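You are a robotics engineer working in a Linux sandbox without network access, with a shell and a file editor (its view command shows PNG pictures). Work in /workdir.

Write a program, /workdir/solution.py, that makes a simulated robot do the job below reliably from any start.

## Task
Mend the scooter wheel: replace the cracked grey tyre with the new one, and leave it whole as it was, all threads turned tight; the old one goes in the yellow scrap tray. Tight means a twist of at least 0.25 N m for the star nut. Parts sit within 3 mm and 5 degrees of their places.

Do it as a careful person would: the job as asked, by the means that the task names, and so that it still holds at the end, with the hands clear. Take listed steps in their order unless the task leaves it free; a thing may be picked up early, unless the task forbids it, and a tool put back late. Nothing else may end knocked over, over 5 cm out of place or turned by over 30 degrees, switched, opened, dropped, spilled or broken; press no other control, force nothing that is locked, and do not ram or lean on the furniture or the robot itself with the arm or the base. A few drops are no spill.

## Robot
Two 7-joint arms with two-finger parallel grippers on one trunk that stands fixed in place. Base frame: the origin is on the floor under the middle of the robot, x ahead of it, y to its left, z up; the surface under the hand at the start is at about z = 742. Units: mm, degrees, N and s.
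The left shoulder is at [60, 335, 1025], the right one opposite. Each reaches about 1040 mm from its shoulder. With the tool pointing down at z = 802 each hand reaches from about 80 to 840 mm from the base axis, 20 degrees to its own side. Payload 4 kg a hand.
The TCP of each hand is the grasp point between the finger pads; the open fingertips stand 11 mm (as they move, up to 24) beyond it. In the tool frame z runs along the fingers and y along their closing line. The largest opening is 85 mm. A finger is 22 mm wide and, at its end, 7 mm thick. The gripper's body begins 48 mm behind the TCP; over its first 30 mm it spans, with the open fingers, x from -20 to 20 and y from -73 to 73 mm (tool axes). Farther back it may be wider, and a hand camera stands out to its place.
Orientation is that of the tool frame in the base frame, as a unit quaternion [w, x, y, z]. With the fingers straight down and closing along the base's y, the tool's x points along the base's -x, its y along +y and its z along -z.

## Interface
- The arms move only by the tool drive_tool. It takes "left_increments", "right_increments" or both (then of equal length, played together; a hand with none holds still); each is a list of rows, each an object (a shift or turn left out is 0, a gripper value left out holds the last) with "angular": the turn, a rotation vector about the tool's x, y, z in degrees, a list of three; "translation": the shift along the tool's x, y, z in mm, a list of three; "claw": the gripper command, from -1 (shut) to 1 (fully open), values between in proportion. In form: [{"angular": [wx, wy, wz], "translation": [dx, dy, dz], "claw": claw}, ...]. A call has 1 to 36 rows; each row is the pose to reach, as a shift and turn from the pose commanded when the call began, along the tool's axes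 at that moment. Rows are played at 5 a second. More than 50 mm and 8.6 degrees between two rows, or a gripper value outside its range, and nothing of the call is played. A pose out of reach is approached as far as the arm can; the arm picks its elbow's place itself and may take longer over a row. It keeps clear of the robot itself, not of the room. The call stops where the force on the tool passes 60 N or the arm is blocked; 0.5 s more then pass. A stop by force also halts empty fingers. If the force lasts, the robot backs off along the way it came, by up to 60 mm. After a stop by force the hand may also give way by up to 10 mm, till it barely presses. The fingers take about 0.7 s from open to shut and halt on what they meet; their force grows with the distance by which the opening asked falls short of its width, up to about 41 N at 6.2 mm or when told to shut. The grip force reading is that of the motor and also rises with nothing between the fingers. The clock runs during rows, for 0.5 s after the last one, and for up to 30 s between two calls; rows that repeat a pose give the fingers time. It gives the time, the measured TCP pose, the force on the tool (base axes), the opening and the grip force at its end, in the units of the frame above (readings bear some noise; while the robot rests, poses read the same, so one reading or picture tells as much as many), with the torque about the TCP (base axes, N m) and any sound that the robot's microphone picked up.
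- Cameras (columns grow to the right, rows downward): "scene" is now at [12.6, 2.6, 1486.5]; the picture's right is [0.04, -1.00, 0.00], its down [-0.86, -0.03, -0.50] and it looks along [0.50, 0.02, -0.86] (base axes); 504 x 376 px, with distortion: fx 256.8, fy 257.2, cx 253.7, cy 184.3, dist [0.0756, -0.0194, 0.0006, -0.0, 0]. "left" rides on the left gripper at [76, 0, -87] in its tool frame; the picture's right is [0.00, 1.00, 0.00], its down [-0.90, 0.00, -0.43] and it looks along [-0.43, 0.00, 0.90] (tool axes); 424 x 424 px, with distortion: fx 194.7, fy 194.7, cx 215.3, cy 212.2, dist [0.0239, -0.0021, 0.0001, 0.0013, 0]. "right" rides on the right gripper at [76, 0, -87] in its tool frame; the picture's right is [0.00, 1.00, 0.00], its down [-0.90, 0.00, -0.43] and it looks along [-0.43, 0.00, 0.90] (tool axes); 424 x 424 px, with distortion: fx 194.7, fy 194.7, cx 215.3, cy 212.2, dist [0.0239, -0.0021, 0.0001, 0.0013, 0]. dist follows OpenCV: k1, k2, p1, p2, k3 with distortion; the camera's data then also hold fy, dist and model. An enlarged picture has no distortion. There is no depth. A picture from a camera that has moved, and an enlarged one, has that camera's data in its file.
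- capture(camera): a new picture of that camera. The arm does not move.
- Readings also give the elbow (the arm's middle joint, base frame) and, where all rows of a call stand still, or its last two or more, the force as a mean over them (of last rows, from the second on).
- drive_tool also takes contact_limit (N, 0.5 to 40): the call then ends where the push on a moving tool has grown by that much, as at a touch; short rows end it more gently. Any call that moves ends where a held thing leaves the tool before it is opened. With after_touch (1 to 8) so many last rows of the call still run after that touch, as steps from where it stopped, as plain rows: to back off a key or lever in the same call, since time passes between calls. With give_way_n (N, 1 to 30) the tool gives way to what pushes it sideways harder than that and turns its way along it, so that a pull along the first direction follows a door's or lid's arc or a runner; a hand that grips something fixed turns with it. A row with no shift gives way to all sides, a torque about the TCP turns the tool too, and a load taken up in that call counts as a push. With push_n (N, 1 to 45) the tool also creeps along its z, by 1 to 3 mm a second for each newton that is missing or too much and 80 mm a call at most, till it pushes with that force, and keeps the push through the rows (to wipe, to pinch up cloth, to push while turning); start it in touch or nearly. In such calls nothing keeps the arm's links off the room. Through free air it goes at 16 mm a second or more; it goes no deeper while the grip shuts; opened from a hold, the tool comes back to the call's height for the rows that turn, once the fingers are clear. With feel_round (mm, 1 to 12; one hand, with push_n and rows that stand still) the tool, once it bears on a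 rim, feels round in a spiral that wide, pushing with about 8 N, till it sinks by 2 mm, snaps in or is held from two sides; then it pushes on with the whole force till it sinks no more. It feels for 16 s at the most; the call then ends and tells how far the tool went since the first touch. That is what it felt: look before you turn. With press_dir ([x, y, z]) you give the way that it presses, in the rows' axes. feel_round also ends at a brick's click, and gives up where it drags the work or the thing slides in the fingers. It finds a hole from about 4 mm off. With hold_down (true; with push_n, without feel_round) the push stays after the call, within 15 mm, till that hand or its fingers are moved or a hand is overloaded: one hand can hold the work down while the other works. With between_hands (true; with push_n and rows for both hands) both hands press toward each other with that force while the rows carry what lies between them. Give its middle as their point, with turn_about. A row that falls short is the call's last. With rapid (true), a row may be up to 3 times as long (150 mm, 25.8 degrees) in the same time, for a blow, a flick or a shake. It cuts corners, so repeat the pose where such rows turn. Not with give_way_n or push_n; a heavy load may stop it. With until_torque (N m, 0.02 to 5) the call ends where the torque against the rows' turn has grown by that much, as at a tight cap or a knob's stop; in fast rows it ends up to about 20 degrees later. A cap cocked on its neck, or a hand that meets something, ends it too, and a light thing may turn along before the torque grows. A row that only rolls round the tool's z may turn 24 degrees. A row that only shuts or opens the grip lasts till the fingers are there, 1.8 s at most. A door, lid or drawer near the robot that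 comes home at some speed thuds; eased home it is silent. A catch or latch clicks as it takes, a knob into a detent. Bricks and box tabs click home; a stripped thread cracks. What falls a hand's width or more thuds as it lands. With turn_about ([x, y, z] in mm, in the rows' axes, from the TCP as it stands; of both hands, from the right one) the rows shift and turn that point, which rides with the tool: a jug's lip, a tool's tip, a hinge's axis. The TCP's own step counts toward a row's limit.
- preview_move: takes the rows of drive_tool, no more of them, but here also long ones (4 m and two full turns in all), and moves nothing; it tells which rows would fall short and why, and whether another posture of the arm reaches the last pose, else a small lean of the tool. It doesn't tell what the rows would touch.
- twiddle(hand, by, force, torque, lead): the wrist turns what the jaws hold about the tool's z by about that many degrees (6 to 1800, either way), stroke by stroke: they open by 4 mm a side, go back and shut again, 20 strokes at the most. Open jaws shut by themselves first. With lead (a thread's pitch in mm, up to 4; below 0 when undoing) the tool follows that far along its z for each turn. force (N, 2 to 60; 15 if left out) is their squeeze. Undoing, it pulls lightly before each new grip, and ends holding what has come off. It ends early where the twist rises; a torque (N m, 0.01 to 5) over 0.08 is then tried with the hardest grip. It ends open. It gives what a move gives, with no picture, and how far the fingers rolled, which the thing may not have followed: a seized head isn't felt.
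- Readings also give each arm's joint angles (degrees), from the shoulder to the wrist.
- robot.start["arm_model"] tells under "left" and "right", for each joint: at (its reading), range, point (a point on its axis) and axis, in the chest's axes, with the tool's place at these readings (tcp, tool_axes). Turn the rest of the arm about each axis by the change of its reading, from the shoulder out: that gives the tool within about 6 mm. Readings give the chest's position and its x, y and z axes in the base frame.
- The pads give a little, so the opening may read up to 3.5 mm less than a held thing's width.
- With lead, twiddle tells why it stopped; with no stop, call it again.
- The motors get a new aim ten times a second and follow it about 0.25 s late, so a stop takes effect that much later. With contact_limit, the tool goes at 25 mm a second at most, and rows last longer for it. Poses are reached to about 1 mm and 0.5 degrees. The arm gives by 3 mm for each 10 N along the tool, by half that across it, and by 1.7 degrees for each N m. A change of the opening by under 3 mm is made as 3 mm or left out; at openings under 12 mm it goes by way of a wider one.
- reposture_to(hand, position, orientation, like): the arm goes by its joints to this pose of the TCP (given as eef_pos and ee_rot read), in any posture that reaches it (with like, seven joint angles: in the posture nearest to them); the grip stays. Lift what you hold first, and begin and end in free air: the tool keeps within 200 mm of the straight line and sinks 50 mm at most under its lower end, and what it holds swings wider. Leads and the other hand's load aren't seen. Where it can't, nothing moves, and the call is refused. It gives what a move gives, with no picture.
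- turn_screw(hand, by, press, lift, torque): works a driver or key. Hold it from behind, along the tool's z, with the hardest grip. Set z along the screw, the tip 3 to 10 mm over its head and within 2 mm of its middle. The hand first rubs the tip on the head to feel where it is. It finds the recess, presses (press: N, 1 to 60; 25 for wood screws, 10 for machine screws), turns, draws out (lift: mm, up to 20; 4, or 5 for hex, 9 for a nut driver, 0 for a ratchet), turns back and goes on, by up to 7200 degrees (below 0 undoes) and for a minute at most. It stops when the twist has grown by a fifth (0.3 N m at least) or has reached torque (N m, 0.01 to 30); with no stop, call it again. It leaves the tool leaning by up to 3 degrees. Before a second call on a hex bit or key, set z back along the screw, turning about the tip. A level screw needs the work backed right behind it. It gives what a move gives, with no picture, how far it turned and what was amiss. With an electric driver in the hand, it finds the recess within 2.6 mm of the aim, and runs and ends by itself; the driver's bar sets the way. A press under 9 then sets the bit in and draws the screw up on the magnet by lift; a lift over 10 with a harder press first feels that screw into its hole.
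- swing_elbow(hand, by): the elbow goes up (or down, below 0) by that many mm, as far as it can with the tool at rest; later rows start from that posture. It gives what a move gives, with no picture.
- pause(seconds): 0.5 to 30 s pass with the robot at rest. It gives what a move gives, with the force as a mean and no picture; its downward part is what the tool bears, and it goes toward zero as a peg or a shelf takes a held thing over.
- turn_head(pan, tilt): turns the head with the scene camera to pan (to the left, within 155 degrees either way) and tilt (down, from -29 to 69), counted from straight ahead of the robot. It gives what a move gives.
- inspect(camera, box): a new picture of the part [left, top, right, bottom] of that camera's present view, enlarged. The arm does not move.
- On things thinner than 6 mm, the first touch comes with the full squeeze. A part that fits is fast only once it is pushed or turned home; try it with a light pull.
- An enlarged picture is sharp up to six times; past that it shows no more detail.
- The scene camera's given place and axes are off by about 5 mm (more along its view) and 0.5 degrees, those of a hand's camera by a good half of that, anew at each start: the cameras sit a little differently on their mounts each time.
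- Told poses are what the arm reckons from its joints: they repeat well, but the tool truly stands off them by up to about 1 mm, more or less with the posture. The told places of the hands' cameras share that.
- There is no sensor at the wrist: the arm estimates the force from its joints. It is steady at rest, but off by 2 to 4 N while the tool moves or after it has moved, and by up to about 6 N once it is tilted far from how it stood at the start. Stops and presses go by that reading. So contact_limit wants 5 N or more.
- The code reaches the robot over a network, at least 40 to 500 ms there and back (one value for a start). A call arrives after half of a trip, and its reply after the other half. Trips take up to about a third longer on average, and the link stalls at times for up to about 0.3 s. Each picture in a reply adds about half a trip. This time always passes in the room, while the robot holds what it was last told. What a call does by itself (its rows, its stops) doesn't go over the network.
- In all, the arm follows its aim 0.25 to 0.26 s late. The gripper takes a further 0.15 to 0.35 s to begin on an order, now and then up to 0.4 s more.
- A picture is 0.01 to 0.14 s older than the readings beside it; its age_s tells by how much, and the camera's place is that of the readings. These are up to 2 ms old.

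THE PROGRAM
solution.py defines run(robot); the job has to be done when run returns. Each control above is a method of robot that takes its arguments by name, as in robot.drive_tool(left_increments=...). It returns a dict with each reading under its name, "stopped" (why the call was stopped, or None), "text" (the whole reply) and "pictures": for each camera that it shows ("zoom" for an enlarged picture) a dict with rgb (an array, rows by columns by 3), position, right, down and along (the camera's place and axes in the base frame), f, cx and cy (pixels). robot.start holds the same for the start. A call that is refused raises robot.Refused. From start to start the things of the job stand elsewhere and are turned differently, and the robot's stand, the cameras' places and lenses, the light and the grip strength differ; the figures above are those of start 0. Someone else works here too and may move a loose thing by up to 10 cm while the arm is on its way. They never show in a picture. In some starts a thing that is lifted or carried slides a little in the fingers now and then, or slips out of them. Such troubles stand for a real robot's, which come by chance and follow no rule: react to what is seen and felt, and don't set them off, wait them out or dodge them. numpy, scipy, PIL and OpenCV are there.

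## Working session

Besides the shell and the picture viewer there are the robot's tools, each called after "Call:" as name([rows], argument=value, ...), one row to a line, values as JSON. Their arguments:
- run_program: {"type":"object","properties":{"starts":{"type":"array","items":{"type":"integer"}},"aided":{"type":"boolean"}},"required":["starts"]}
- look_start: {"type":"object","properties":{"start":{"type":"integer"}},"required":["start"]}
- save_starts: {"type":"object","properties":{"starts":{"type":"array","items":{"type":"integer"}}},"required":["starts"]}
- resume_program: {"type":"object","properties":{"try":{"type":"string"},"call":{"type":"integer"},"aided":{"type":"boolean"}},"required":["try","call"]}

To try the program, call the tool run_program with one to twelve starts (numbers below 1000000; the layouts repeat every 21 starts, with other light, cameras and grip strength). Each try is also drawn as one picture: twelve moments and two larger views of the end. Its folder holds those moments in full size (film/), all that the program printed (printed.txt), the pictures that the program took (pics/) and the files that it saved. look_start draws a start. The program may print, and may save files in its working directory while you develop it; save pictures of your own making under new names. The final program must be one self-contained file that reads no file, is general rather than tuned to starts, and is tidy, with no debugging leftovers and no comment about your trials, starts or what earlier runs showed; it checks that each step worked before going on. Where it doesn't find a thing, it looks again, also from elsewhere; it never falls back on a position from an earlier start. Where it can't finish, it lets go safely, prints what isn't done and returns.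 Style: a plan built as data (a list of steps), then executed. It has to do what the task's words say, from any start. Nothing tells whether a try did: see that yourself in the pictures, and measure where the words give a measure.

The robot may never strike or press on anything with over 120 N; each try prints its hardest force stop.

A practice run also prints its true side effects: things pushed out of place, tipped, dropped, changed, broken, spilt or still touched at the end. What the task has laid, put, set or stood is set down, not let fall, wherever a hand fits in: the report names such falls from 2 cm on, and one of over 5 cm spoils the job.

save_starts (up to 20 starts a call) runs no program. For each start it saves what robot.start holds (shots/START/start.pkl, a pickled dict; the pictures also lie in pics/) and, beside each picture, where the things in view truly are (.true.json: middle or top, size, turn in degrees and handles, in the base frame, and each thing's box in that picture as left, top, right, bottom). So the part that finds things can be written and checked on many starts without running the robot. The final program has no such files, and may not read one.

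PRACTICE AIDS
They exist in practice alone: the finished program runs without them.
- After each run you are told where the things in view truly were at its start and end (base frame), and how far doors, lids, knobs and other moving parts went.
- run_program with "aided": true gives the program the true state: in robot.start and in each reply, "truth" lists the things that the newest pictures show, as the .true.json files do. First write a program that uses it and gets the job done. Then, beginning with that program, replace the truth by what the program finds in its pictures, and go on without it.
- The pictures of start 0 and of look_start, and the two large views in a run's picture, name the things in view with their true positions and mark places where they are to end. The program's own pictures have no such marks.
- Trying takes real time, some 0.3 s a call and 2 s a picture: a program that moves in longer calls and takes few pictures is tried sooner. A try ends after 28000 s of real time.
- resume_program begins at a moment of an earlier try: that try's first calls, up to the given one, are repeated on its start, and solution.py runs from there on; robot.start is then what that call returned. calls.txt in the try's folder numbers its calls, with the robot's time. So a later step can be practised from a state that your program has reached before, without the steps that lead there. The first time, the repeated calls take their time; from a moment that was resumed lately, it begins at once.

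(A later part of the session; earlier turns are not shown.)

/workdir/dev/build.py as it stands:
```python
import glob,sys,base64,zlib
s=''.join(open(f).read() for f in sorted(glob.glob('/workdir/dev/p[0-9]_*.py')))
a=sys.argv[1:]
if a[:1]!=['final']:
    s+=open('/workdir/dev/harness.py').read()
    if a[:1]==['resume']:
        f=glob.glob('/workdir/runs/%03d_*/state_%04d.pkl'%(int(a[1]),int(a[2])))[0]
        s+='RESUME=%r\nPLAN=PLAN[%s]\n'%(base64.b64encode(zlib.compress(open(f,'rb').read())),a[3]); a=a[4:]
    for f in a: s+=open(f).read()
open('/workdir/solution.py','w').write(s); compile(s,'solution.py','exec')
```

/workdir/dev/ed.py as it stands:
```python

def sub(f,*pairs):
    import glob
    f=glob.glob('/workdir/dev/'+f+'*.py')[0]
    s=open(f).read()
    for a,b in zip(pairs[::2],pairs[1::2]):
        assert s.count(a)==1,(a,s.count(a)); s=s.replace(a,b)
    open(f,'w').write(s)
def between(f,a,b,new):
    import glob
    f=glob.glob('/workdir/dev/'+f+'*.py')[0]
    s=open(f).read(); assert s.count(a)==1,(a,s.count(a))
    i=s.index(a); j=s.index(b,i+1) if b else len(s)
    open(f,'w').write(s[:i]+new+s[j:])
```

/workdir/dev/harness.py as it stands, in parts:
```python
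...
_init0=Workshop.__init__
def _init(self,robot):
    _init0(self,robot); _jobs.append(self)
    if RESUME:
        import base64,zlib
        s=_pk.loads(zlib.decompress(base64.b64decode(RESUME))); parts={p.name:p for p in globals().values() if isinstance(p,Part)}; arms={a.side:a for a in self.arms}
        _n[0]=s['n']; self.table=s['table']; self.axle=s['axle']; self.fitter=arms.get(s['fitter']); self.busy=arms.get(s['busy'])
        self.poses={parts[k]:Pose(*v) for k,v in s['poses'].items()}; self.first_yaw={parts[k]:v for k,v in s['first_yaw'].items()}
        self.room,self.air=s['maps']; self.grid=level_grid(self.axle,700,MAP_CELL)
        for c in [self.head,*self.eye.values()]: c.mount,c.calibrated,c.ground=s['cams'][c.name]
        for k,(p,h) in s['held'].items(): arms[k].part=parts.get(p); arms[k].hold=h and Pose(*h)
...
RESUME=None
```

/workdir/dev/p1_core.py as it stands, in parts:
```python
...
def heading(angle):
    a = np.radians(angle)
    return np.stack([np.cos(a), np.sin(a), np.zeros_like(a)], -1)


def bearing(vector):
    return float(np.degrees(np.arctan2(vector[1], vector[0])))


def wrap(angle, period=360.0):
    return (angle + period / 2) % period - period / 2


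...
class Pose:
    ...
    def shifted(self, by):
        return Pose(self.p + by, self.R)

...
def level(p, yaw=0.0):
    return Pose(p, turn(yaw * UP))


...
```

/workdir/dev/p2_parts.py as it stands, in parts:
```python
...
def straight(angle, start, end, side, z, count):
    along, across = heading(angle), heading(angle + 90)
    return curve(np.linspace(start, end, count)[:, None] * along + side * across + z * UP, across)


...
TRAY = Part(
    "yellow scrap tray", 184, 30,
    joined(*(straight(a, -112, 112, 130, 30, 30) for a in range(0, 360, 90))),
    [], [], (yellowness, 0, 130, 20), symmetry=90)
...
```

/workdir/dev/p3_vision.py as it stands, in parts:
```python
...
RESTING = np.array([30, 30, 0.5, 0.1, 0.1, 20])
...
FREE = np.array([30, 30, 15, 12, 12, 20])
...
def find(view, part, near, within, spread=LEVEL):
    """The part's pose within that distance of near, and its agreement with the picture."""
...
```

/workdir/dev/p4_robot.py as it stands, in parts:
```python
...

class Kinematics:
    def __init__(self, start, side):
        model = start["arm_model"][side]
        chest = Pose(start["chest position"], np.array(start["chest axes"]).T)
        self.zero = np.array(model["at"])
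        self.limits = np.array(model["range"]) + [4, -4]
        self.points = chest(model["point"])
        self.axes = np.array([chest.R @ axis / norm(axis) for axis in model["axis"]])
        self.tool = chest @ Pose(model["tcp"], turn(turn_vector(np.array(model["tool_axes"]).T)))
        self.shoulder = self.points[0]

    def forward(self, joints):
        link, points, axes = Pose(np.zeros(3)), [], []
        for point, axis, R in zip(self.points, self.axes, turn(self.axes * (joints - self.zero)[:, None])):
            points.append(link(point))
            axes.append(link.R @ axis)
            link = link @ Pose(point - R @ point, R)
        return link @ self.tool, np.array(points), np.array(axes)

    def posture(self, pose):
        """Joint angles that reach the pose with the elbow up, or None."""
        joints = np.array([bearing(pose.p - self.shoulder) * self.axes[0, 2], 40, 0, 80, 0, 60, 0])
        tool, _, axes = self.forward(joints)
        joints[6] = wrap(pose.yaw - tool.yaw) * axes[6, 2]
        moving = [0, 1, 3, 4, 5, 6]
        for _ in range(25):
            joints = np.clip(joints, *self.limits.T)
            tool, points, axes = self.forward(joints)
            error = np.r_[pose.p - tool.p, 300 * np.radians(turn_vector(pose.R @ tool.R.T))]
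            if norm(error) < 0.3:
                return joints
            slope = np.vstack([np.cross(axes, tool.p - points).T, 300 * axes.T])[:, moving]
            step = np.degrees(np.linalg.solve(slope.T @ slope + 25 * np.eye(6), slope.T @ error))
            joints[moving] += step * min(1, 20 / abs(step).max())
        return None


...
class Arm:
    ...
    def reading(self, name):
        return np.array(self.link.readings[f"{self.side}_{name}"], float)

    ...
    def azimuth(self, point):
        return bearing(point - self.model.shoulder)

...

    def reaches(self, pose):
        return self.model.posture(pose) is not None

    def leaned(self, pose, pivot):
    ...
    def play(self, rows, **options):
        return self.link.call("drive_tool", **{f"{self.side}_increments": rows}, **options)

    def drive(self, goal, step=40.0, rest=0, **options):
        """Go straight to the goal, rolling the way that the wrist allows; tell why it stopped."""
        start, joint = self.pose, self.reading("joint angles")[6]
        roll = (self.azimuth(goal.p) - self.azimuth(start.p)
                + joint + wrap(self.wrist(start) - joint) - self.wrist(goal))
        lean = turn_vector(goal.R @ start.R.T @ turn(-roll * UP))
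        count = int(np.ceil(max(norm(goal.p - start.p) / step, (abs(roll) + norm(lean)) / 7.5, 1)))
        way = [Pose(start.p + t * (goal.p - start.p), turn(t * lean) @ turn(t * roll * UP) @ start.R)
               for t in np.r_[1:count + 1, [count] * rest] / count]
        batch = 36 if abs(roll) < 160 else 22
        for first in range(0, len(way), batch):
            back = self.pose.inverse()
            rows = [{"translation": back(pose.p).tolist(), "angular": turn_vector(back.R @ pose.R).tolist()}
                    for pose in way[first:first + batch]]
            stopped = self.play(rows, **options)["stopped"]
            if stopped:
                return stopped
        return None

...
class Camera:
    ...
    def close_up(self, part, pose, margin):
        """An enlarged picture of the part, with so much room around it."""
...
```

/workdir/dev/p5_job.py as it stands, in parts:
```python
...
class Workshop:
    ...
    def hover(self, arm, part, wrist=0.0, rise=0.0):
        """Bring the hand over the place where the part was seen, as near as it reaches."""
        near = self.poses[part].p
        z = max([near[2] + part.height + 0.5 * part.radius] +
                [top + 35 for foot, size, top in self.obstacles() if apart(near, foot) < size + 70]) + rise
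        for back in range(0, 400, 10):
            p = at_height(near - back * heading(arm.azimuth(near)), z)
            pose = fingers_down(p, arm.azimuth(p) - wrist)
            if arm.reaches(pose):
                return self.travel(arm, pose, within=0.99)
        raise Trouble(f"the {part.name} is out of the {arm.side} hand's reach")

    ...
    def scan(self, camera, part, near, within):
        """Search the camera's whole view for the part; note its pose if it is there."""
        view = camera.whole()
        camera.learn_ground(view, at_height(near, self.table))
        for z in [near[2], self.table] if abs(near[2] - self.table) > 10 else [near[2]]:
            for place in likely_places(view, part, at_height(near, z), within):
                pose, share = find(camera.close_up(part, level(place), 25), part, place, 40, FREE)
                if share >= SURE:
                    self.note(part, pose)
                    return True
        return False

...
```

```bash
cd /workdir && cut -c1-210 runs/012_start0/log.txt | head -190
```

```text
1 t9 find_wheel/swing_to l [259.6, 569.6, 1072.2] yaw 50.1 tilt 0.1 F [0.1, -1.4, -0.4] Tz -0.17 w 85.2 g 0.1 J347 9 101 0
2 t17 find_wheel/swing_to r [259.7, -569.8, 1071.9] yaw -50.2 tilt 0.2 F [1.3, 0.2, 0.1] Tz 0.03 w 85.2 g 0.1 J347 -4 101 -0
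    5 find_wheel/find brake disc [665.03  53.15 842.94] yaw 33.5 tilt 0.2 share 0.70 ERR [5.  8.1 0.9] true [660.0, 45.0, 850.0] yaw -87.0 tilt 0
    5 find_wheel/find brake disc [703.63  57.07 841.96] yaw 30.9 tilt 0.0 share 0.27 ERR [43.6 12.1 -0. ] true [660.0, 45.0, 850.0] yaw -87.0 tilt 0
    5 find_wheel/find brake disc [627.03  48.61 841.91] yaw 26.4 tilt 0.0 share 0.29 ERR [-33.    3.6  -0.1] true [660.0, 45.0, 850.0] yaw -87.0 tilt 0
##### done: find the wheel
6 t23 hover/travel/move l [666.1, 54.8, 927.4] yaw -24.4 tilt 0.2 F [-2.1, 0.8, -1.2] Tz -0.1 w 85.2 g 0.1 J347 -19 36 -6
7 t24 hover/travel/move l [665.3, 53.5, 929.4] yaw -24.8 tilt 0.0 F [-0.2, 0.6, -1.5] Tz -0.12 w 85.2 g 0.1 J347 -20 36 -6
    9 locate/scan/find brake disc [662.88  41.31 850.47] yaw 33.1 tilt 0.2 share 0.73 ERR [ 2.9 -3.7  8.5] true [660.0, 45.0, 850.0] yaw -87.0 tilt 0
    9 locate/scan/find brake disc [681.8   28.53 843.53] yaw 16.8 tilt 1.1 share 0.26 ERR [ 21.7 -16.6   1.5] true [660.0, 45.0, 850.0] yaw -87.0 tilt 0
    9 locate/scan/find brake disc [625.35  43.18 844.79] yaw 41.9 tilt 1.0 share 0.23 ERR [-34.5  -1.9   2.8] true [660.0, 45.0, 850.0] yaw -87.0 tilt 0
10 t30 hover/travel/move l [662.5, 40.9, 928.5] yaw 89.4 tilt 0.3 F [0.1, -0.2, -0.3] Tz -0.06 w 85.2 g 0.0 J347 -1 36 -115
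    11 measure_wheel/views_around/glance brake disc [662.02  40.49 846.56] yaw 32.9 tilt 5.3 share 0.19 ERR [ 1.9 -3.8  4.5] true [660.0, 45.0, 850.0] yaw -87.0 tilt 0
    11 views_around/glance/find brake disc [661.74  49.13 850.15] yaw 33.2 tilt 0.3 share 0.72 ERR [1.8 4.2 8.1] true [660.0, 45.0, 850.0] yaw -87.0 tilt 0
    11 views_around/glance/find brake disc [666.06  78.24 850.41] yaw 33.8 tilt 2.3 share 0.19 ERR [ 6.1 32.9  8.4] true [660.0, 45.0, 850.0] yaw -87.0 tilt 0
    11 views_around/glance/find brake disc [691.41  28.38 849.81] yaw 2.5 tilt 0.3 share 0.20 ERR [ 31.4 -16.6   7.8] true [660.0, 45.0, 850.0] yaw -87.0 tilt 0
12 t36 hover/travel/move l [662.5, 46.9, 928.5] yaw -73.2 tilt 0.5 F [-0.1, -0.3, -0.7] Tz -0.12 w 85.2 g 0.0 J347 -27 35 40
13 t38 hover/travel/move l [661.7, 49.1, 929.7] yaw -140.2 tilt 0.2 F [-1.1, -0.1, -0.1] Tz -0.07 w 85.2 g 0.1 J347 -38 36 104
    14 measure_wheel/views_around/glance brake disc [662.35  49.3  844.92] yaw 32.1 tilt 6.6 share 0.17 ERR [1.5 3.8 2.9] true [660.0, 45.0, 850.0] yaw -87.0 tilt 0
    14 views_around/glance/find brake disc [655.37  43.65 850.17] yaw 33.3 tilt 0.2 share 0.74 ERR [-4.7 -1.4  8.2] true [660.0, 45.0, 850.0] yaw -87.0 tilt 0
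    14 views_around/glance/find brake disc [677.07  69.32 850.69] yaw 22.1 tilt 1.2 share 0.18 ERR [17.2 24.3  8.7] true [660.0, 45.0, 850.0] yaw -87.0 tilt 0
    14 views_around/glance/find brake disc [633.87  23.89 851.23] yaw 34.2 tilt 2.6 share 0.19 ERR [-25.9 -20.8   9.2] true [660.0, 45.0, 850.0] yaw -87.0 tilt 0
15 t43 hover/travel/move l [655.3, 43.7, 979.2] yaw -25.4 tilt 0.1 F [-1.4, -1.1, -1.1] Tz -0.12 w 85.2 g 0.0 J347 -20 29 -5
    16 measure_wheel/views_around/glance brake disc [656.51  44.9  850.27] yaw 33.2 tilt 3.9 share 0.24 ERR [-4.  -0.   8.3] true [660.0, 45.0, 850.0] yaw -87.0 tilt 0
    16 views_around/glance/find brake disc [662.9   41.1  850.22] yaw 33.3 tilt 0.3 share 0.76 ERR [ 2.9 -3.9  8.2] true [660.0, 45.0, 850.0] yaw -87.0 tilt 0
17 t45 hover/travel/move l [663.2, 41.0, 928.1] yaw -25.4 tilt 0.2 F [-1.7, -1.3, 0.9] Tz -0.03 w 85.2 g 0.0 J347 -20 34 -6
    18 measure_wheel/views_around/glance brake disc [662.74  41.28 850.22] yaw 33.3 tilt 0.1 share 0.71 ERR [ 2.7 -3.7  8.2] true [660.0, 45.0, 850.0] yaw -87.0 tilt 0
    18 views_around/glance/find brake disc [662.73  41.28 850.21] yaw 33.3 tilt 0.1 share 0.71 ERR [ 2.7 -3.7  8.2] true [660.0, 45.0, 850.0] yaw -87.0 tilt 0
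    18 views_around/glance/find brake disc [686.96  25.31 851.35] yaw 22.1 tilt 0.5 share 0.26 ERR [ 27.  -19.8   9.3] true [660.0, 45.0, 850.0] yaw -87.0 tilt 0
    18 views_around/glance/find brake disc [634.15  27.37 853.58] yaw 44.0 tilt 2.1 share 0.23 ERR [-26.1 -17.6  11.6] true [660.0, 45.0, 850.0] yaw -87.0 tilt 0
19 t47 measure_wheel/move l [659.1, 44.2, 892.4] yaw -26.0 tilt 0.6 F [-1.5, 0.0, -0.5] Tz -0.12 w 85.2 g 0.1 J347 -22 43 -7
20 t54 measure_wheel/sink l [660.4, 44.8, 855.3] yaw -25.3 tilt 0.0 F [-0.7, 1.2, 1.1] Tz 0.0 w 85.2 g 0.1 J347 -21 45 -8 stopped in row 30 (left hand): the force on the tool changed by as much as was asked
    11 measure_wheel/calibrate/<genexpr> brake disc [659.82  44.86 841.87] yaw 33.2 tilt 0.0 share 0.71 
    14 measure_wheel/calibrate/<genexpr> brake disc [659.82  44.86 841.87] yaw 33.2 tilt 0.0 share 0.74 
    16 measure_wheel/calibrate/<genexpr> brake disc [659.82  44.86 841.87] yaw 33.2 tilt 0.0 share 0.75 
    18 measure_wheel/calibrate/<genexpr> brake disc [659.82  44.86 841.87] yaw 33.2 tilt 0.0 share 0.71 
##### done: measure the wheel
21 t55 withdraw/travel/move l [660.4, 44.8, 916.6] yaw -25.3 tilt 0.1 F [-2.0, 0.0, -1.6] Tz -0.06 w 85.2 g 0.1 J347 -21 38 -7
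22 t57 withdraw/travel/move l [403.6, 166.3, 1003.3] yaw -25.3 tilt 0.2 F [0.0, -0.4, -1.1] Tz -0.11 w 85.2 g 0.1 J347 -27 100 -8
23 t61 scan_from_head/withdraw/move l [260.5, 569.0, 1072.4] yaw 50.3 tilt 0.3 F [-1.2, -0.8, -1.2] Tz 0.04 w 85.2 g 0.1 J347 14 101 -0
    26 scan_from_head/scan/find yellow scrap tray [ 686.03 -310.89  723.99] yaw 3.6 tilt 0.3 share 1.00 
    29 scan_from_head/scan/find new tyre [519.7  293.58 742.66] yaw 0.0 tilt 0.4 share 0.98 ERR [-1.3 -0.6  0.7] true [521.0, 294.0, 764.0] yaw -161.0 tilt 0
##### done: survey the table
30 t67 take/straddle/fingers l [259.3, 570.2, 1072.5] yaw 50.3 tilt 0.3 F [-0.5, -1.1, -0.6] Tz 0.09 w 85.2 g 0.1 J347 14 101 0
31 t71 hover/travel/move l [659.9, 43.2, 918.7] yaw -0.2 tilt 0.4 F [-1.3, -1.2, -1.2] Tz 0.03 w 85.2 g 0.0 J347 -16 38 -31
32 t72 hover/travel/move l [659.4, 45.0, 916.6] yaw 0.5 tilt 0.3 F [-0.9, -0.4, -0.7] Tz -0.12 w 85.2 g 0.1 J347 -16 38 -31
    33 straddle/locate/glance star nut [654.51  45.09 858.33] yaw 0.5 tilt 12.3 share 0.38 ERR [-2.9 -0.1  0.1] true [660.0, 45.0, 870.0] yaw -87.0 tilt 0
    33 locate/glance/find star nut [659.66  44.64 857.09] yaw 33.3 tilt 0.3 share 0.89 ERR [-0.3 -0.3 -0.9] true [660.0, 45.0, 870.0] yaw -87.0 tilt 0
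34 t74 take/straddle/fingers l [659.6, 45.1, 916.8] yaw 0.5 tilt 0.3 F [-0.9, -0.4, -0.7] Tz -0.12 w 69.1 g 0.1 J347 -16 38 -31
35 t76 straddle/travel/move l [659.3, 45.4, 916.2] yaw -27.0 tilt 0.1 F [-1.8, 0.0, -0.3] Tz -0.24 w 69.1 g 0.0 J347 -20 39 -5
36 t77 straddle/travel/move l [660.4, 44.6, 906.9] yaw -26.9 tilt 0.1 F [-0.9, -0.2, 0.5] Tz 0.0 w 69.1 g 0.0 J347 -20 40 -5
    37 take/straddle/glance star nut [660.16  44.84 857.38] yaw -26.7 tilt 0.2 share 0.99 ERR [ 0.1 -0.1 -0.6] true [660.0, 45.0, 870.0] yaw -87.0 tilt 0
38 t79 take/straddle/sink l [659.7, 44.9, 883.9] yaw -26.3 tilt 0.0 F [-0.9, -0.8, 0.4] Tz 0.07 w 69.1 g 0.0 J347 -22 42 -7
    39 take/straddle/glance star nut [659.85  45.14 857.05] yaw -26.7 tilt 0.1 share 0.97 ERR [-0.1  0.1 -1. ] true [660.0, 45.0, 870.0] yaw -87.0 tilt 0
40 t81 take/straddle/sink l [659.7, 44.6, 884.2] yaw -26.9 tilt 0.0 F [-0.9, -1.0, 0.3] Tz 0.05 w 69.1 g 0.1 J347 -22 42 -6
41 t82 take/straddle/move l [659.6, 45.7, 885.1] yaw -26.9 tilt 0.0 F [-0.9, -1.4, -0.8] Tz 0.01 w 69.1 g 0.1 J347 -22 42 -6
42 t83 take/straddle/move l [660.8, 44.7, 883.8] yaw -26.3 tilt 0.0 F [-1.6, -1.0, -1.4] Tz 0.04 w 69.1 g 0.1 J347 -22 42 -7
43 t84 take/straddle/move l [659.7, 45.7, 885.2] yaw -26.8 tilt 0.1 F [-1.2, -1.0, -1.7] Tz -0.01 w 69.1 g 0.1 J347 -22 42 -6
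44 t85 take/straddle/move l [659.7, 44.7, 883.9] yaw -26.8 tilt 0.1 F [-1.1, -0.7, -0.2] Tz -0.04 w 69.1 g 0.0 J347 -22 42 -6
45 t164 take/unscrew/twiddle l [659.4, 45.1, 889.9] yaw 133.1 tilt 0.8 F [-1.3, 0.4, -0.5] Tz -0.11 w 64.0 g 0.1 J347 21 44 -150 fingers rolled: -880.0 strokes: 6
46 t237 take/unscrew/twiddle l [659.7, 44.9, 893.8] yaw 143.2 tilt 0.8 F [-0.3, 0.4, -1.8] Tz -0.04 w 64.0 g 0.1 J347 26 45 -159 fingers rolled: -730.0 strokes: 5
47 t307 take/unscrew/twiddle l [659.9, 45.6, 902.8] yaw 142.9 tilt 0.7 F [-1.8, -0.4, -1.9] Tz -0.02 w 43.2 g 40.4 J347 27 43 -159 fingers rolled: -720.0 strokes: 5 stopped: it has come off its thread and is st
48 t308 shift/take/move l [659.5, 45.7, 906.2] yaw 142.9 tilt 0.7 F [-1.5, -1.4, -2.9] Tz 0.01 w 43.2 g 40.7 J347 27 43 -159
    49 take/check_hold/glance star nut [660.01  45.32 877.2 ] yaw 140.6 tilt 1.6 share 1.00 ERR [-0.3 -0.6 -0.8] true [660.0, 46.0, 890.0] yaw 81.0 tilt 2
50 t313 set_down/travel/move l [487.0, 44.8, 909.8] yaw -16.2 tilt 1.1 F [0.5, -0.2, -1.2] Tz 0.02 w 43.2 g 40.6 J347 -10 85 -22
51 t315 set_down/travel/move l [438.9, 44.7, 908.5] yaw -60.0 tilt 1.2 F [1.3, -0.7, -0.5] Tz 0.02 w 42.8 g 38.6 J347 -22 94 12
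52 t318 set_down/travel/move l [439.3, 45.3, 791.3] yaw -60.3 tilt 0.8 F [-0.1, -1.1, -0.1] Tz -0.02 w 42.8 g 38.3 J347 -18 100 8
    53 set_down/check_hold/glance star nut [439.55  45.2  761.85] yaw -66.4 tilt 0.4 share 1.00 ERR [-0.4  0.1 -1.1] true [440.0, 45.0, 775.0] yaw -127.0 tilt 0
54 t320 shift/set_down/sink l [440.2, 44.7, 775.8] yaw -59.7 tilt 1.2 F [-1.4, 0.3, 0.4] Tz 0.11 w 42.8 g 38.4 J347 -17 101 8
55 t322 shift/set_down/sink l [440.3, 44.4, 770.9] yaw -60.2 tilt 1.4 F [-1.5, -0.7, 0.6] Tz 0.01 w 42.8 g 38.4 J347 -16 101 7 stopped in row 8 (left hand): the force on the tool changed by as much as was asked
56 t324 set_down/let_go/fingers l [439.2, 45.4, 769.9] yaw -60.2 tilt 1.4 F [-1.2, -1.3, 0.7] Tz 0.0 w 57.6 g 0.0 J347 -16 102 7
57 t325 set_down/let_go/move l [439.2, 45.4, 800.4] yaw -60.2 tilt 1.4 F [-0.6, -0.3, -1.8] Tz -0.06 w 57.6 g 0.0 J347 -18 101 8
58 t326 hover/travel/move l [440.3, 43.8, 800.0] yaw -60.2 tilt 0.2 F [-1.6, 0.4, -0.8] Tz -0.04 w 57.6 g 0.1 J347 -18 99 8
    59 shift/locate/glance star nut [439.28  43.98 741.19] yaw -66.6 tilt 0.1 share 0.99 ERR [-0.7 -0.  -0.8] true [440.0, 44.0, 754.0] yaw -127.0 tilt 0
##### done: take off the star nut
60 t328 take/straddle/fingers l [440.4, 43.8, 800.2] yaw -60.2 tilt 0.4 F [-1.6, 0.4, -0.8] Tz -0.04 w 85.2 g 0.1 J347 -18 99 8
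61 t330 hover/travel/move l [440.9, 43.8, 905.3] yaw -60.2 tilt 0.3 F [0.0, -0.7, -2.5] Tz -0.02 w 85.2 g 0.0 J347 -21 92 12
62 t332 hover/travel/move l [660.8, 45.3, 903.4] yaw -25.4 tilt 0.4 F [-1.7, -0.5, -0.6] Tz -0.04 w 85.2 g 0.1 J347 -9 39 -3
63 t333 hover/travel/move l [659.4, 44.8, 905.0] yaw -25.5 tilt 0.4 F [-1.2, -0.5, -1.5] Tz -0.16 w 85.2 g 0.2 J347 -9 40 -3
    64 straddle/locate/glance brake disc [659.92  44.73 841.65] yaw 33.2 tilt 0.1 share 0.96 ERR [-0.1 -0.3 -0.3] true [660.0, 45.0, 850.0] yaw -87.0 tilt 0
65 t335 take/straddle/fingers l [659.4, 44.8, 904.6] yaw -25.5 tilt 0.5 F [-1.3, -0.5, -1.5] Tz -0.16 w 60.4 g 0.0 J347 -9 40 -3
66 t336 straddle/travel/move l [659.2, 44.9, 905.1] yaw -25.5 tilt 0.4 F [-0.7, -0.4, -1.5] Tz -0.17 w 60.4 g 0.1 J347 -10 41 -3
67 t337 straddle/travel/move l [660.2, 45.1, 885.3] yaw -25.0 tilt 0.3 F [-1.2, -0.2, -1.1] Tz -0.08 w 60.4 g 0.2 J347 -9 43 -4
    68 take/straddle/glance brake disc [659.9   44.74 841.63] yaw 33.3 tilt 0.1 share 0.94 ERR [-0.1 -0.3 -0.4] true [660.0, 45.0, 850.0] yaw -87.0 tilt 0
69 t339 take/straddle/sink l [660.1, 44.4, 868.8] yaw -25.4 tilt 0.4 F [-1.7, -1.3, 0.4] Tz -0.04 w 60.4 g 0.2 J347 -9 43 -3
    70 take/straddle/glance brake disc [659.86  44.9  841.58] yaw 33.2 tilt 0.1 share 0.93 ERR [-0.1 -0.1 -0.4] true [660.0, 45.0, 850.0] yaw -87.0 tilt 0
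71 t340 take/straddle/sink l [660.0, 44.4, 869.3] yaw -25.4 tilt 0.4 F [-1.3, -1.2, 0.6] Tz -0.08 w 60.4 g 0.0 J347 -9 45 -4
72 t341 take/straddle/move l [660.2, 45.2, 869.6] yaw -25.5 tilt 0.2 F [-0.9, -0.6, 0.0] Tz -0.07 w 60.4 g 0.0 J347 -9 44 -3
73 t343 shift/take/fingers l [660.1, 45.2, 869.5] yaw -25.5 tilt 0.2 F [-0.8, -0.7, 0.0] Tz -0.07 w 34.0 g 40.4 J347 -9 44 -3
74 t346 shift/take/move l [659.6, 44.8, 907.4] yaw -25.5 tilt 0.3 F [-0.3, -0.5, -3.2] Tz -0.13 w 34.0 g 40.2 J347 -9 39 -3
    75 take/check_hold/glance brake disc [659.79  45.02 879.24] yaw 33.4 tilt 0.2 share 0.97 ERR [-0.2  0.  -0.8] true [660.0, 45.0, 888.0] yaw -87.0 tilt 0
76 t349 set_down/travel/move l [425.5, -119.6, 908.8] yaw -25.4 tilt 0.3 F [0.0, -0.8, -1.6] Tz -0.11 w 34.0 g 40.0 J347 -10 68 -30
77 t351 set_down/travel/move l [424.6, -120.7, 788.8] yaw -25.9 tilt 0.3 F [-1.2, -0.5, -1.9] Tz -0.02 w 34.0 g 40.3 J347 -10 75 -31
    78 set_down/check_hold/glance brake disc [ 424.66 -120.47  761.  ] yaw 33.0 tilt 0.3 share 0.96 ERR [-0.3 -0.4 -1. ] true [425.0, -120.0, 770.0] yaw -87.0 tilt 0
79 t353 shift/set_down/sink l [424.8, -120.3, 775.3] yaw -25.4 tilt 0.1 F [-1.8, -0.4, -0.2] Tz -0.09 w 34.0 g 39.6 J347 -9 76 -32
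80 t355 shift/set_down/sink l [425.0, -120.9, 769.3] yaw -25.4 tilt 0.1 F [-0.3, -0.4, 2.0] Tz -0.12 w 34.0 g 39.7 J347 -9 76 -32 stopped in row 8 (left hand): the force on the tool changed by as much as was as
81 t356 set_down/let_go/fingers l [425.2, -120.0, 769.4] yaw -25.4 tilt 0.4 F [-0.6, -0.4, 1.6] Tz -0.16 w 48.4 g 0.0 J347 -9 76 -32
82 t358 set_down/let_go/move l [424.8, -120.2, 799.3] yaw -25.4 tilt 0.4 F [-0.2, -0.5, -0.6] Tz -0.15 w 48.4 g 0.0 J347 -9 75 -32
83 t359 hover/travel/move l [425.2, -120.6, 793.0] yaw -25.3 tilt 0.3 F [-0.2, -0.3, -0.6] Tz -0.09 w 48.4 g 0.1 J347 -9 75 -31
    84 shift/locate/glance brake disc [ 425.12 -120.32  741.56] yaw 33.4 tilt 0.1 share 0.99 ERR [ 0.1 -0.3 -0.4] true [425.0, -120.0, 750.0] yaw -87.0 tilt 0
##### done: take off the brake disc
85 t361 take/straddle/fingers l [425.1, -120.5, 792.8] yaw -25.3 tilt 0.3 F [-0.2, -0.2, -0.8] Tz -0.08 w 85.2 g 0.1 J347 -9 75 -31
86 t362 hover/travel/move l [424.3, -120.8, 904.8] yaw -25.4 tilt 0.3 F [-0.1, 0.5, -1.2] Tz -0.08 w 85.2 g 0.0 J347 -10 68 -30
87 t364 hover/travel/move l [660.9, 44.6, 905.8] yaw -25.7 tilt 0.2 F [-0.6, -0.2, -0.7] Tz -0.14 w 85.2 g 0.0 J347 -9 40 -3
88 t366 hover/travel/move l [659.4, 45.1, 904.9] yaw -25.3 tilt 0.2 F [0.3, 0.1, -0.2] Tz -0.18 w 85.2 g 0.1 J347 -9 41 -3
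    89 straddle/locate/glance outer rim half [660.02  44.85 796.9 ] yaw -2.1 tilt 0.2 share 0.59 ERR [ 0.  -0.2 -0.6] true [660.0, 45.0, 820.0] yaw -87.0 tilt 0
    89 locate/glance/find outer rim half [660.02  44.85 796.93] yaw 33.1 tilt 0.1 share 0.85 ERR [-0.  -0.2 -0.6] true [660.0, 45.0, 820.0] yaw -87.0 tilt 0
90 t367 take/straddle/fingers l [659.4, 45.1, 904.9] yaw -25.3 tilt 0.2 F [0.3, 0.2, -0.4] Tz -0.17 w 66.5 g 0.1 J347 -9 40 -3
91 t368 straddle/travel/move l [660.4, 44.0, 904.8] yaw -25.3 tilt 0.2 F [-0.8, -0.7, -0.7] Tz -0.14 w 66.5 g 0.0 J347 -9 40 -3
92 t369 straddle/travel/move l [659.6, 45.1, 867.2] yaw -25.8 tilt 0.3 F [-0.6, -1.5, -0.2] Tz 0.02 w 66.5 g 0.0 J347 -9 45 -3
    93 take/straddle/glance outer rim half [659.81  44.89 796.57] yaw -26.8 tilt 0.2 share 0.87 ERR [-0.2 -0.2 -0.9] true [660.0, 45.0, 820.0] yaw -87.0 tilt 0
94 t372 take/straddle/sink l [660.2, 44.8, 851.3] yaw -25.3 tilt 0.2 F [-0.4, -0.9, 0.8] Tz 0.0 w 66.5 g 0.0 J347 -8 46 -4
    95 take/straddle/glance outer rim half [659.78  45.14 797.39] yaw -26.8 tilt 1.2 share 0.74 ERR [ 0.1 -0.1 -0.1] true [660.0, 45.0, 820.0] yaw -87.0 tilt 0
    95 straddle/glance/find outer rim half [660.06  45.02 796.74] yaw 33.2 tilt 0.2 share 0.80 ERR [ 0.  -0.1 -0.8] true [660.0, 45.0, 820.0] yaw -87.0 tilt 0
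96 t373 take/straddle/sink l [659.8, 44.9, 850.9] yaw -25.4 tilt 0.3 F [-0.7, -0.6, -0.5] Tz -0.04 w 66.5 g 0.0 J347 -9 46 -3
97 t374 take/straddle/move l [659.8, 45.0, 850.8] yaw -25.4 tilt 0.3 F [-0.7, -0.5, -0.8] Tz -0.03 w 66.5 g 0.0 J347 -9 46 -3
98 t376 shift/take/fingers l [660.0, 45.1, 850.4] yaw -25.4 tilt 0.3 F [-0.2, -1.2, -0.7] Tz -0.11 w 40.0 g 41.0 J347 -9 46 -3
99 t380 shift/take/move l [660.0, 44.5, 934.6] yaw -25.4 tilt 0.3 F [-0.3, -0.3, -5.2] Tz -0.09 w 40.0 g 40.5 J347 -8 36 -3
    100 take/check_hold/glance outer rim half [660.41  44.47 880.51] yaw -26.7 tilt 0.5 share 0.94 ERR [ 0.2 -0.6 -1. ] true [660.0, 45.0, 904.0] yaw -87.0 tilt 0
101 t383 set_down/travel/move l [546.3, 289.2, 935.4] yaw -25.4 tilt 0.3 F [-0.2, -1.8, -3.6] Tz -0.08 w 40.0 g 40.5 J347 -10 88 16
102 t386 set_down/travel/move l [594.4, 544.3, 933.7] yaw -25.5 tilt 0.4 F [-1.6, -1.4, -4.3] Tz -0.06 w 40.0 g 40.8 J347 -9 66 44
103 t388 set_down/travel/move l [595.2, 545.5, 816.7] yaw -24.8 tilt 0.4 F [-0.4, -0.8, -2.0] Tz 0.04 w 40.0 g 40.7 J347 -8 74 42
    104 set_down/check_hold/glance outer rim half [594.95 545.54 761.8 ] yaw -26.3 tilt 0.2 share 0.94 ERR [ 0.  -0.5 -0.7] true [595.0, 546.0, 785.0] yaw -86.0 tilt 0
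105 t390 shift/set_down/sink l [594.6, 544.4, 799.9] yaw -25.4 tilt 0.5 F [-0.9, -0.2, -2.5] Tz -0.05 w 40.0 g 40.7 J347 -8 75 42
106 t392 shift/set_down/sink l [595.9, 545.2, 795.4] yaw -25.4 tilt 0.2 F [-0.6, -0.1, -2.2] Tz -0.12 w 40.0 g 41.1 J347 -8 76 42 stopped in row 7 (left hand): the force on the tool changed by as much as was as
107 t393 set_down/let_go/fingers l [594.8, 544.9, 795.6] yaw -25.4 tilt 0.2 F [-0.4, -1.1, -0.3] Tz -0.15 w 54.4 g 0.0 J347 -8 76 42
108 t394 set_down/let_go/move l [595.2, 544.7, 825.6] yaw -25.4 tilt 0.3 F [-1.0, -0.8, -1.9] Tz -0.11 w 54.4 g 0.1 J347 -8 75 43
109 t396 hover/travel/move l [595.9, 545.7, 830.1] yaw -25.4 tilt 0.2 F [-1.0, -1.3, -1.5] Tz -0.06 w 54.4 g 0.1 J347 -8 74 43
    110 shift/locate/glance outer rim half [596.04 545.31 741.43] yaw -26.8 tilt 0.2 share 0.91 ERR [-0.   0.3 -1.1] true [596.0, 545.0, 765.0] yaw -87.0 tilt 0
##### done: take off the outer rim half
111 t397 take/straddle/fingers r [260.0, -569.9, 1071.9] yaw -50.2 tilt 0.2 F [0.3, -0.3, -0.9] Tz 0.07 w 85.2 g 0.0 J347 -4 101 -0
112 t399 withdraw/travel/move l [412.2, 472.1, 1001.7] yaw 21.9 tilt 0.3 F [0.8, -1.1, -0.1] Tz -0.23 w 54.4 g 0.1 J347 2 101 1
113 t401 travel/withdraw/move l [260.5, 570.5, 1072.3] yaw 50.2 tilt 0.3 F [-0.1, -1.3, -1.9] Tz -0.16 w 54.4 g 0.1 J347 16 101 1
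114 t406 hover/travel/move r [643.8, 17.3, 912.6] yaw 114.5 tilt 0.4 F [1.4, -1.0, -0.4] Tz 0.06 w 85.2 g 0.1 J347 -40 31 73
115 t408 hover/travel/move r [660.1, 44.6, 905.3] yaw 121.8 tilt 0.3 F [-0.4, -1.0, -0.8] Tz 0.15 w 85.2 g 0.0 J347 -39 11 86
    117 locate/scan/find cracked grey tyre [660.35  40.94 779.18] yaw 0.0 tilt 0.2 share 0.84 ERR [ 0.4 -4.1  4.2] true [660.0, 45.0, 797.0] yaw -87.0 tilt 0
118 t410 hover/travel/move r [660.0, 41.6, 904.7] yaw 146.6 tilt 0.2 F [1.7, 0.3, -0.6] Tz 0.11 w 85.2 g 0.0 J347 -40 13 110
    119 straddle/views_around/glance cracked grey tyre [661.91  41.06 778.93] yaw -0.0 tilt 0.3 share 0.83 ERR [ 2.  -3.9  3.9] true [660.0, 45.0, 797.0] yaw -87.0 tilt 0
120 t414 hover/travel/move r [660.5, 41.3, 904.2] yaw -146.8 tilt 0.0 F [1.2, -0.9, 1.1] Tz 0.13 w 85.2 g 0.0 J347 -64 11 175 right hand out of reach, approached as far as the arm can: row 10 (row 10: joint 7 a
121 t415 hover/travel/move r [660.5, 40.9, 904.5] yaw -145.4 tilt 0.1 F [1.4, -0.7, 0.6] Tz 0.08 w 85.2 g 0.1 J347 -79 12 175 right hand out of reach, approached as far as the arm can: row 1 (row 1: joint 7 at 
122 t416 hover/travel/move r [658.9, 39.9, 904.6] yaw -142.4 tilt 0.3 F [1.8, -0.6, -0.1] Tz 0.04 w 85.2 g 0.1 J347 -101 16 176 right hand out of reach, approached as far as the arm can: row 1 (row 1: joint 7 a
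123 t417 hover/travel/move r [657.9, 39.6, 903.4] yaw -140.8 tilt 1.0 F [0.8, -0.1, 0.7] Tz 0.14 w 85.2 g 0.1 J347 -101 20 175 right hand out of reach, approached as far as the arm can: row 1 (row 1: joint 7 at
    124 straddle/views_around/glance cracked grey tyre [664.31  44.49 779.09] yaw -0.0 tilt 0.3 share 0.83 ERR [ 4.3 -0.4  4.1] true [660.0, 45.0, 797.0] yaw -87.0 tilt 0
125 t418 hover/travel/move r [657.1, 39.4, 904.0] yaw -139.8 tilt 1.0 F [0.7, -0.2, 0.8] Tz 0.06 w 85.2 g 0.1 J347 -101 21 175 right hand out of reach, approached as far as the arm can: row 1 (row 1: joint 7 at
REFUSED drive_tool was refused: row 1 steps farther than a row can; nothing moved
##### trouble (put the cracked tyre in the scrap tray): drive_tool was refused: row 1 steps farther than a row can; nothing moved
126 t420 take/straddle/fingers r [657.0, 39.4, 903.9] yaw -139.9 tilt 1.0 F [0.7, -0.2, 0.8] Tz 0.07 w 85.2 g 0.0 J347 -101 21 175
127 t420 hover/travel/move r [655.2, 38.1, 904.0] yaw -138.4 tilt 1.0 F [0.9, 0.6, -0.4] Tz 0.14 w 85.2 g 0.1 J347 -101 22 176 right hand out of reach, approached as far as the arm can: row 1 (row 1: joint 7 at
REFUSED drive_tool was refused: row 1 steps farther than a row can; nothing moved
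##### trouble (put the cracked tyre in the scrap tray): drive_tool was refused: row 1 steps farther than a row can; nothing moved
128 t422 take/straddle/fingers r [655.1, 38.3, 904.0] yaw -138.4 tilt 1.0 F [1.0, 0.5, -0.4] Tz 0.14 w 85.2 g 0.0 J347 -101 22 176
129 t423 hover/travel/move r [654.4, 38.2, 903.6] yaw -137.5 tilt 1.3 F [0.3, 0.4, 0.1] Tz 0.19 w 85.2 g 0.0 J347 -101 24 176 right hand out of reach, approached as far as the arm can: row 1 (row 1: joint 7 at 
REFUSED drive_tool was refused: row 1 steps farther than a row can; nothing moved
##### trouble (put the cracked tyre in the scrap tray): drive_tool was refused: row 1 steps farther than a row can; nothing moved
130 t424 take/straddle/fingers r [654.4, 38.1, 903.4] yaw -137.5 tilt 1.3 F [0.2, 0.4, 0.0] Tz 0.19 w 85.2 g 0.1 J347 -101 24 176
131 t425 hover/travel/move r [653.5, 38.2, 903.3] yaw -136.9 tilt 1.3 F [0.2, 0.3, -0.2] Tz 0.21 w 85.2 g 0.0 J347 -101 25 176 right hand out of reach, approached as far as the arm can: row 1 (row 1: joint 7 at
REFUSED drive_tool was refused: row 1 steps farther than a row can; nothing moved
##### trouble (put the cracked tyre in the scrap tray): drive_tool was refused: row 1 steps farther than a row can; nothing moved
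##### not done: put the cracked tyre in the scrap tray; fit the new tyre; refit the outer rim half; refit the brake disc; start the star nut; tighten the star nut; clear the hands
mounts [array([-1.46, -0.02,  9.46, -0.05, -0.14,  0.02]), array([0., 0., 0., 0., 0., 0.])] cpu 5.02070598
```

```bash
cd /workdir/dev && python - <<'E'
from ed import *
sub('p4','''        self.shoulder = self.points[0]
''','''        self.shoulder = self.points[0]
        self.wrist_sense = -np.sign(self.forward(ELBOW_UP)[2][6, 2])
''',
'''        joints = np.array([bearing(pose.p - self.shoulder) * self.axes[0, 2], 40, 0, 80, 0, 60, 0])
        tool, _, axes = self.forward(joints)
        joints[6] = wrap(pose.yaw - tool.yaw) * axes[6, 2]
''','''        joints = ELBOW_UP.copy()
        joints[0] = bearing(pose.p - self.shoulder) * self.axes[0, 2]
        joints[6] = wrap(self.forward(joints)[0].yaw - pose.yaw) * self.wrist_sense
''',
'''class Kinematics:
''','''ELBOW_UP = np.array([0.0, 40, 0, 80, 0, 60, 0])


class Kinematics:
''',
'''    def reaches(self, pose):
        return self.model.posture(pose) is not None
''','''    def reaches(self, pose, spare=2.0):
        return self.model.posture(pose.shifted(spare * heading(self.azimuth(pose.p)))) is not None
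''',
'''start, joint = self.pose, self.reading("joint angles")[6]''','''start, joint = self.pose, self.reading("joint angles")[6] * self.model.wrist_sense''',
'''            stopped = self.play(rows, **options)["stopped"]
            if stopped:
                return stopped
''','''            reply = self.play(rows, **options)
            if reply["stopped"] or "out of reach" in reply["text"]:
                return reply["stopped"]
''')
sub('p5','''            if arm.reaches(pose):
                return self.travel''','''            if arm.reaches(pose, spare=20):
                return self.travel''',
'''pose, share = find(camera.close_up(part, level(place), 25), part, place, 40, FREE)''',
'''close = camera.close_up(part, level(place), 25)
                pose, share = find(close, part, place, 40, RESTING if part is TRAY else FREE)''')
sub('p2','straight(a, -112, 112, 130, 30, 30)','straight(a, -112, 112, 128, 30, 30)')
E
python build.py resume 12 110 6:
cat > lg.sh <<'E'
#!/bin/bash
# usage: lg.sh run [from] [to]
f=$(ls -d /workdir/runs/$(printf %03d $1)_*)/log.txt
awk -v a=${2:-0} -v b=${3:-99999} '{n=$1+0; if($1 ~ /^[0-9]+$/) cur=n; if(cur>=a && cur<=b) print}' $f | grep -v 'share 0\.[0-2]' | sed -e 's/ true \[.*\] yaw/ y/' -e 's/the force on the tool changed by as much as was asked/TOUCH/' -e 's/ (left hand)//' -e 's/ (right hand)//' -e 's/, / /g' | cut -c1-${W:-220}
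E
chmod +x lg.sh
```

```text
(no output)
```

Call:
resume_program(try="012_start0", call=110, aided=true)

```text
start 0: the program crashed; ended at 396 s after 0 calls; force stops 0; side effects: none; picture: runs/013_start0/film.png
truly, at the start (base frame, mm): new tyre middle [521.0, 294.0, 764.0], turned -161.0 degrees; outer rim half middle [660.0, 45.0, 820.0], turned -87.0 degrees; brake disc middle [660.0, 45.0, 850.0], turned -87.0 degrees; star nut middle [660.0, 45.0, 870.0], turned -87.0 degrees; cracked grey tyre middle [660.0, 45.0, 797.0], turned -87.0 degrees; yellow scrap tray top [669.0, -305.0, 746.0], turned 93.0 degrees; yellow scrap tray middle [669.0, -305.0, 757.0], turned -87.0 degrees
truly, at the end (base frame, mm): inner rim half middle [660.0, 45.0, 785.0], turned -87.0 degrees; new tyre middle [521.0, 294.0, 764.0], turned -161.0 degrees; outer rim half middle [596.0, 545.0, 765.0], turned -87.0 degrees; brake disc middle [425.0, -120.0, 750.0], turned -87.0 degrees; star nut middle [440.0, 44.0, 754.0], turned -127.0 degrees; cracked grey tyre middle [660.0, 45.0, 797.0], turned -87.0 degrees; yellow scrap tray top [669.0, -305.0, 746.0], turned 93.0 degrees; leaflet middle [814.0, 437.0, 875.0], turned -99.0 degrees
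Traceback (most recent call last):
  File "solution.py", line 1286, in run
    try: _run(robot)
         ~~~~^^^^^^^
  File "solution.py", line 1207, in run
    job = Job(robot)
  File "solution.py", line 1273, in _init
    _init0(self,robot); _jobs.append(self)
    ~~~~~~^^^^^^^^^^^^
  File "solution.py", line 705, in __init__
    self.eye = {arm: Camera(self.link, arm.side, arm) for arm in self.arms}
                     ~~~~~~^^^^^^^^^^^^^^^^^^^^^^^^^^
  File "solution.py", line 657, in __init__
    self.frame = View(link.readings["pictures"][name], self.mount, None)
                      ~~~~~~~~~~~~~~~~~~~~~~~~~^^^^^^
KeyError: 'left'
```

```bash
cd /workdir/dev && python - <<'E'
from ed import *
sub('harness','''    _init0(self,robot); _jobs.append(self)
''','''    if RESUME:
        st=dict(robot.start); pics={}
        for c in ('scene','left','right'):
            o=robot.capture(camera=c); st.update(o); pics.update(o['pictures'])
        st['pictures']=pics; robot.start=st
    _init0(self,robot); _jobs.append(self)
''',"_n[0]=s['n'];","_n[0]=s['n']+3;")
E
python build.py resume 12 110 6:; sed -n 108,112p ../runs/012_start0/calls.txt
```

```text
108 394.4 s drive_tool
109 395.5 s drive_tool
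110 395.7 s inspect
111 396.8 s drive_tool
112 399.0 s drive_tool
```

Call:
resume_program(try="012_start0", call=110, aided=true)

```text
start 0: the program ran to its end; ended at 675 s after 192 calls; force stops 0; side effects: sw nut is still touched; picture: runs/014_start0/film.png
truly, at the start (base frame, mm): new tyre middle [521.0, 294.0, 764.0], turned -161.0 degrees; outer rim half middle [660.0, 45.0, 820.0], turned -87.0 degrees; brake disc middle [660.0, 45.0, 850.0], turned -87.0 degrees; star nut middle [660.0, 45.0, 870.0], turned -87.0 degrees; cracked grey tyre middle [660.0, 45.0, 797.0], turned -87.0 degrees; yellow scrap tray top [669.0, -305.0, 746.0], turned 93.0 degrees; yellow scrap tray middle [669.0, -305.0, 757.0], turned -87.0 degrees
truly, at the end (base frame, mm): new tyre middle [661.0, 45.0, 797.0], turned 179.0 degrees; outer rim half middle [660.0, 45.0, 820.0], turned -86.0 degrees; brake disc middle [660.0, 45.0, 850.0], turned -87.0 degrees; star nut middle [660.0, 45.0, 880.0], turned 140.0 degrees; cracked grey tyre middle [686.0, -311.0, 768.0], turned -117.0 degrees; yellow scrap tray top [670.0, -305.0, 746.0], turned 93.0 degrees; yellow scrap tray middle [670.0, -305.0, 757.0], turned -87.0 degrees; leaflet middle [814.0, 437.0, 875.0], turned -99.0 degrees
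@293 trouble (start the star nut): the nut's thread did not catch
@296 trouble (start the star nut): stopped in row 1 (left hand): the arm was blocked; the commanded pose is now the measured one
@299 trouble (start the star nut): stopped in row 1 (left hand): the arm was blocked; the commanded pose is now the measured one
@302 trouble (start the star nut): stopped in row 1 (left hand): the arm was blocked; the commanded pose is now the measured one
@302 not done: start the star nut; tighten the star nut; clear the hands
```

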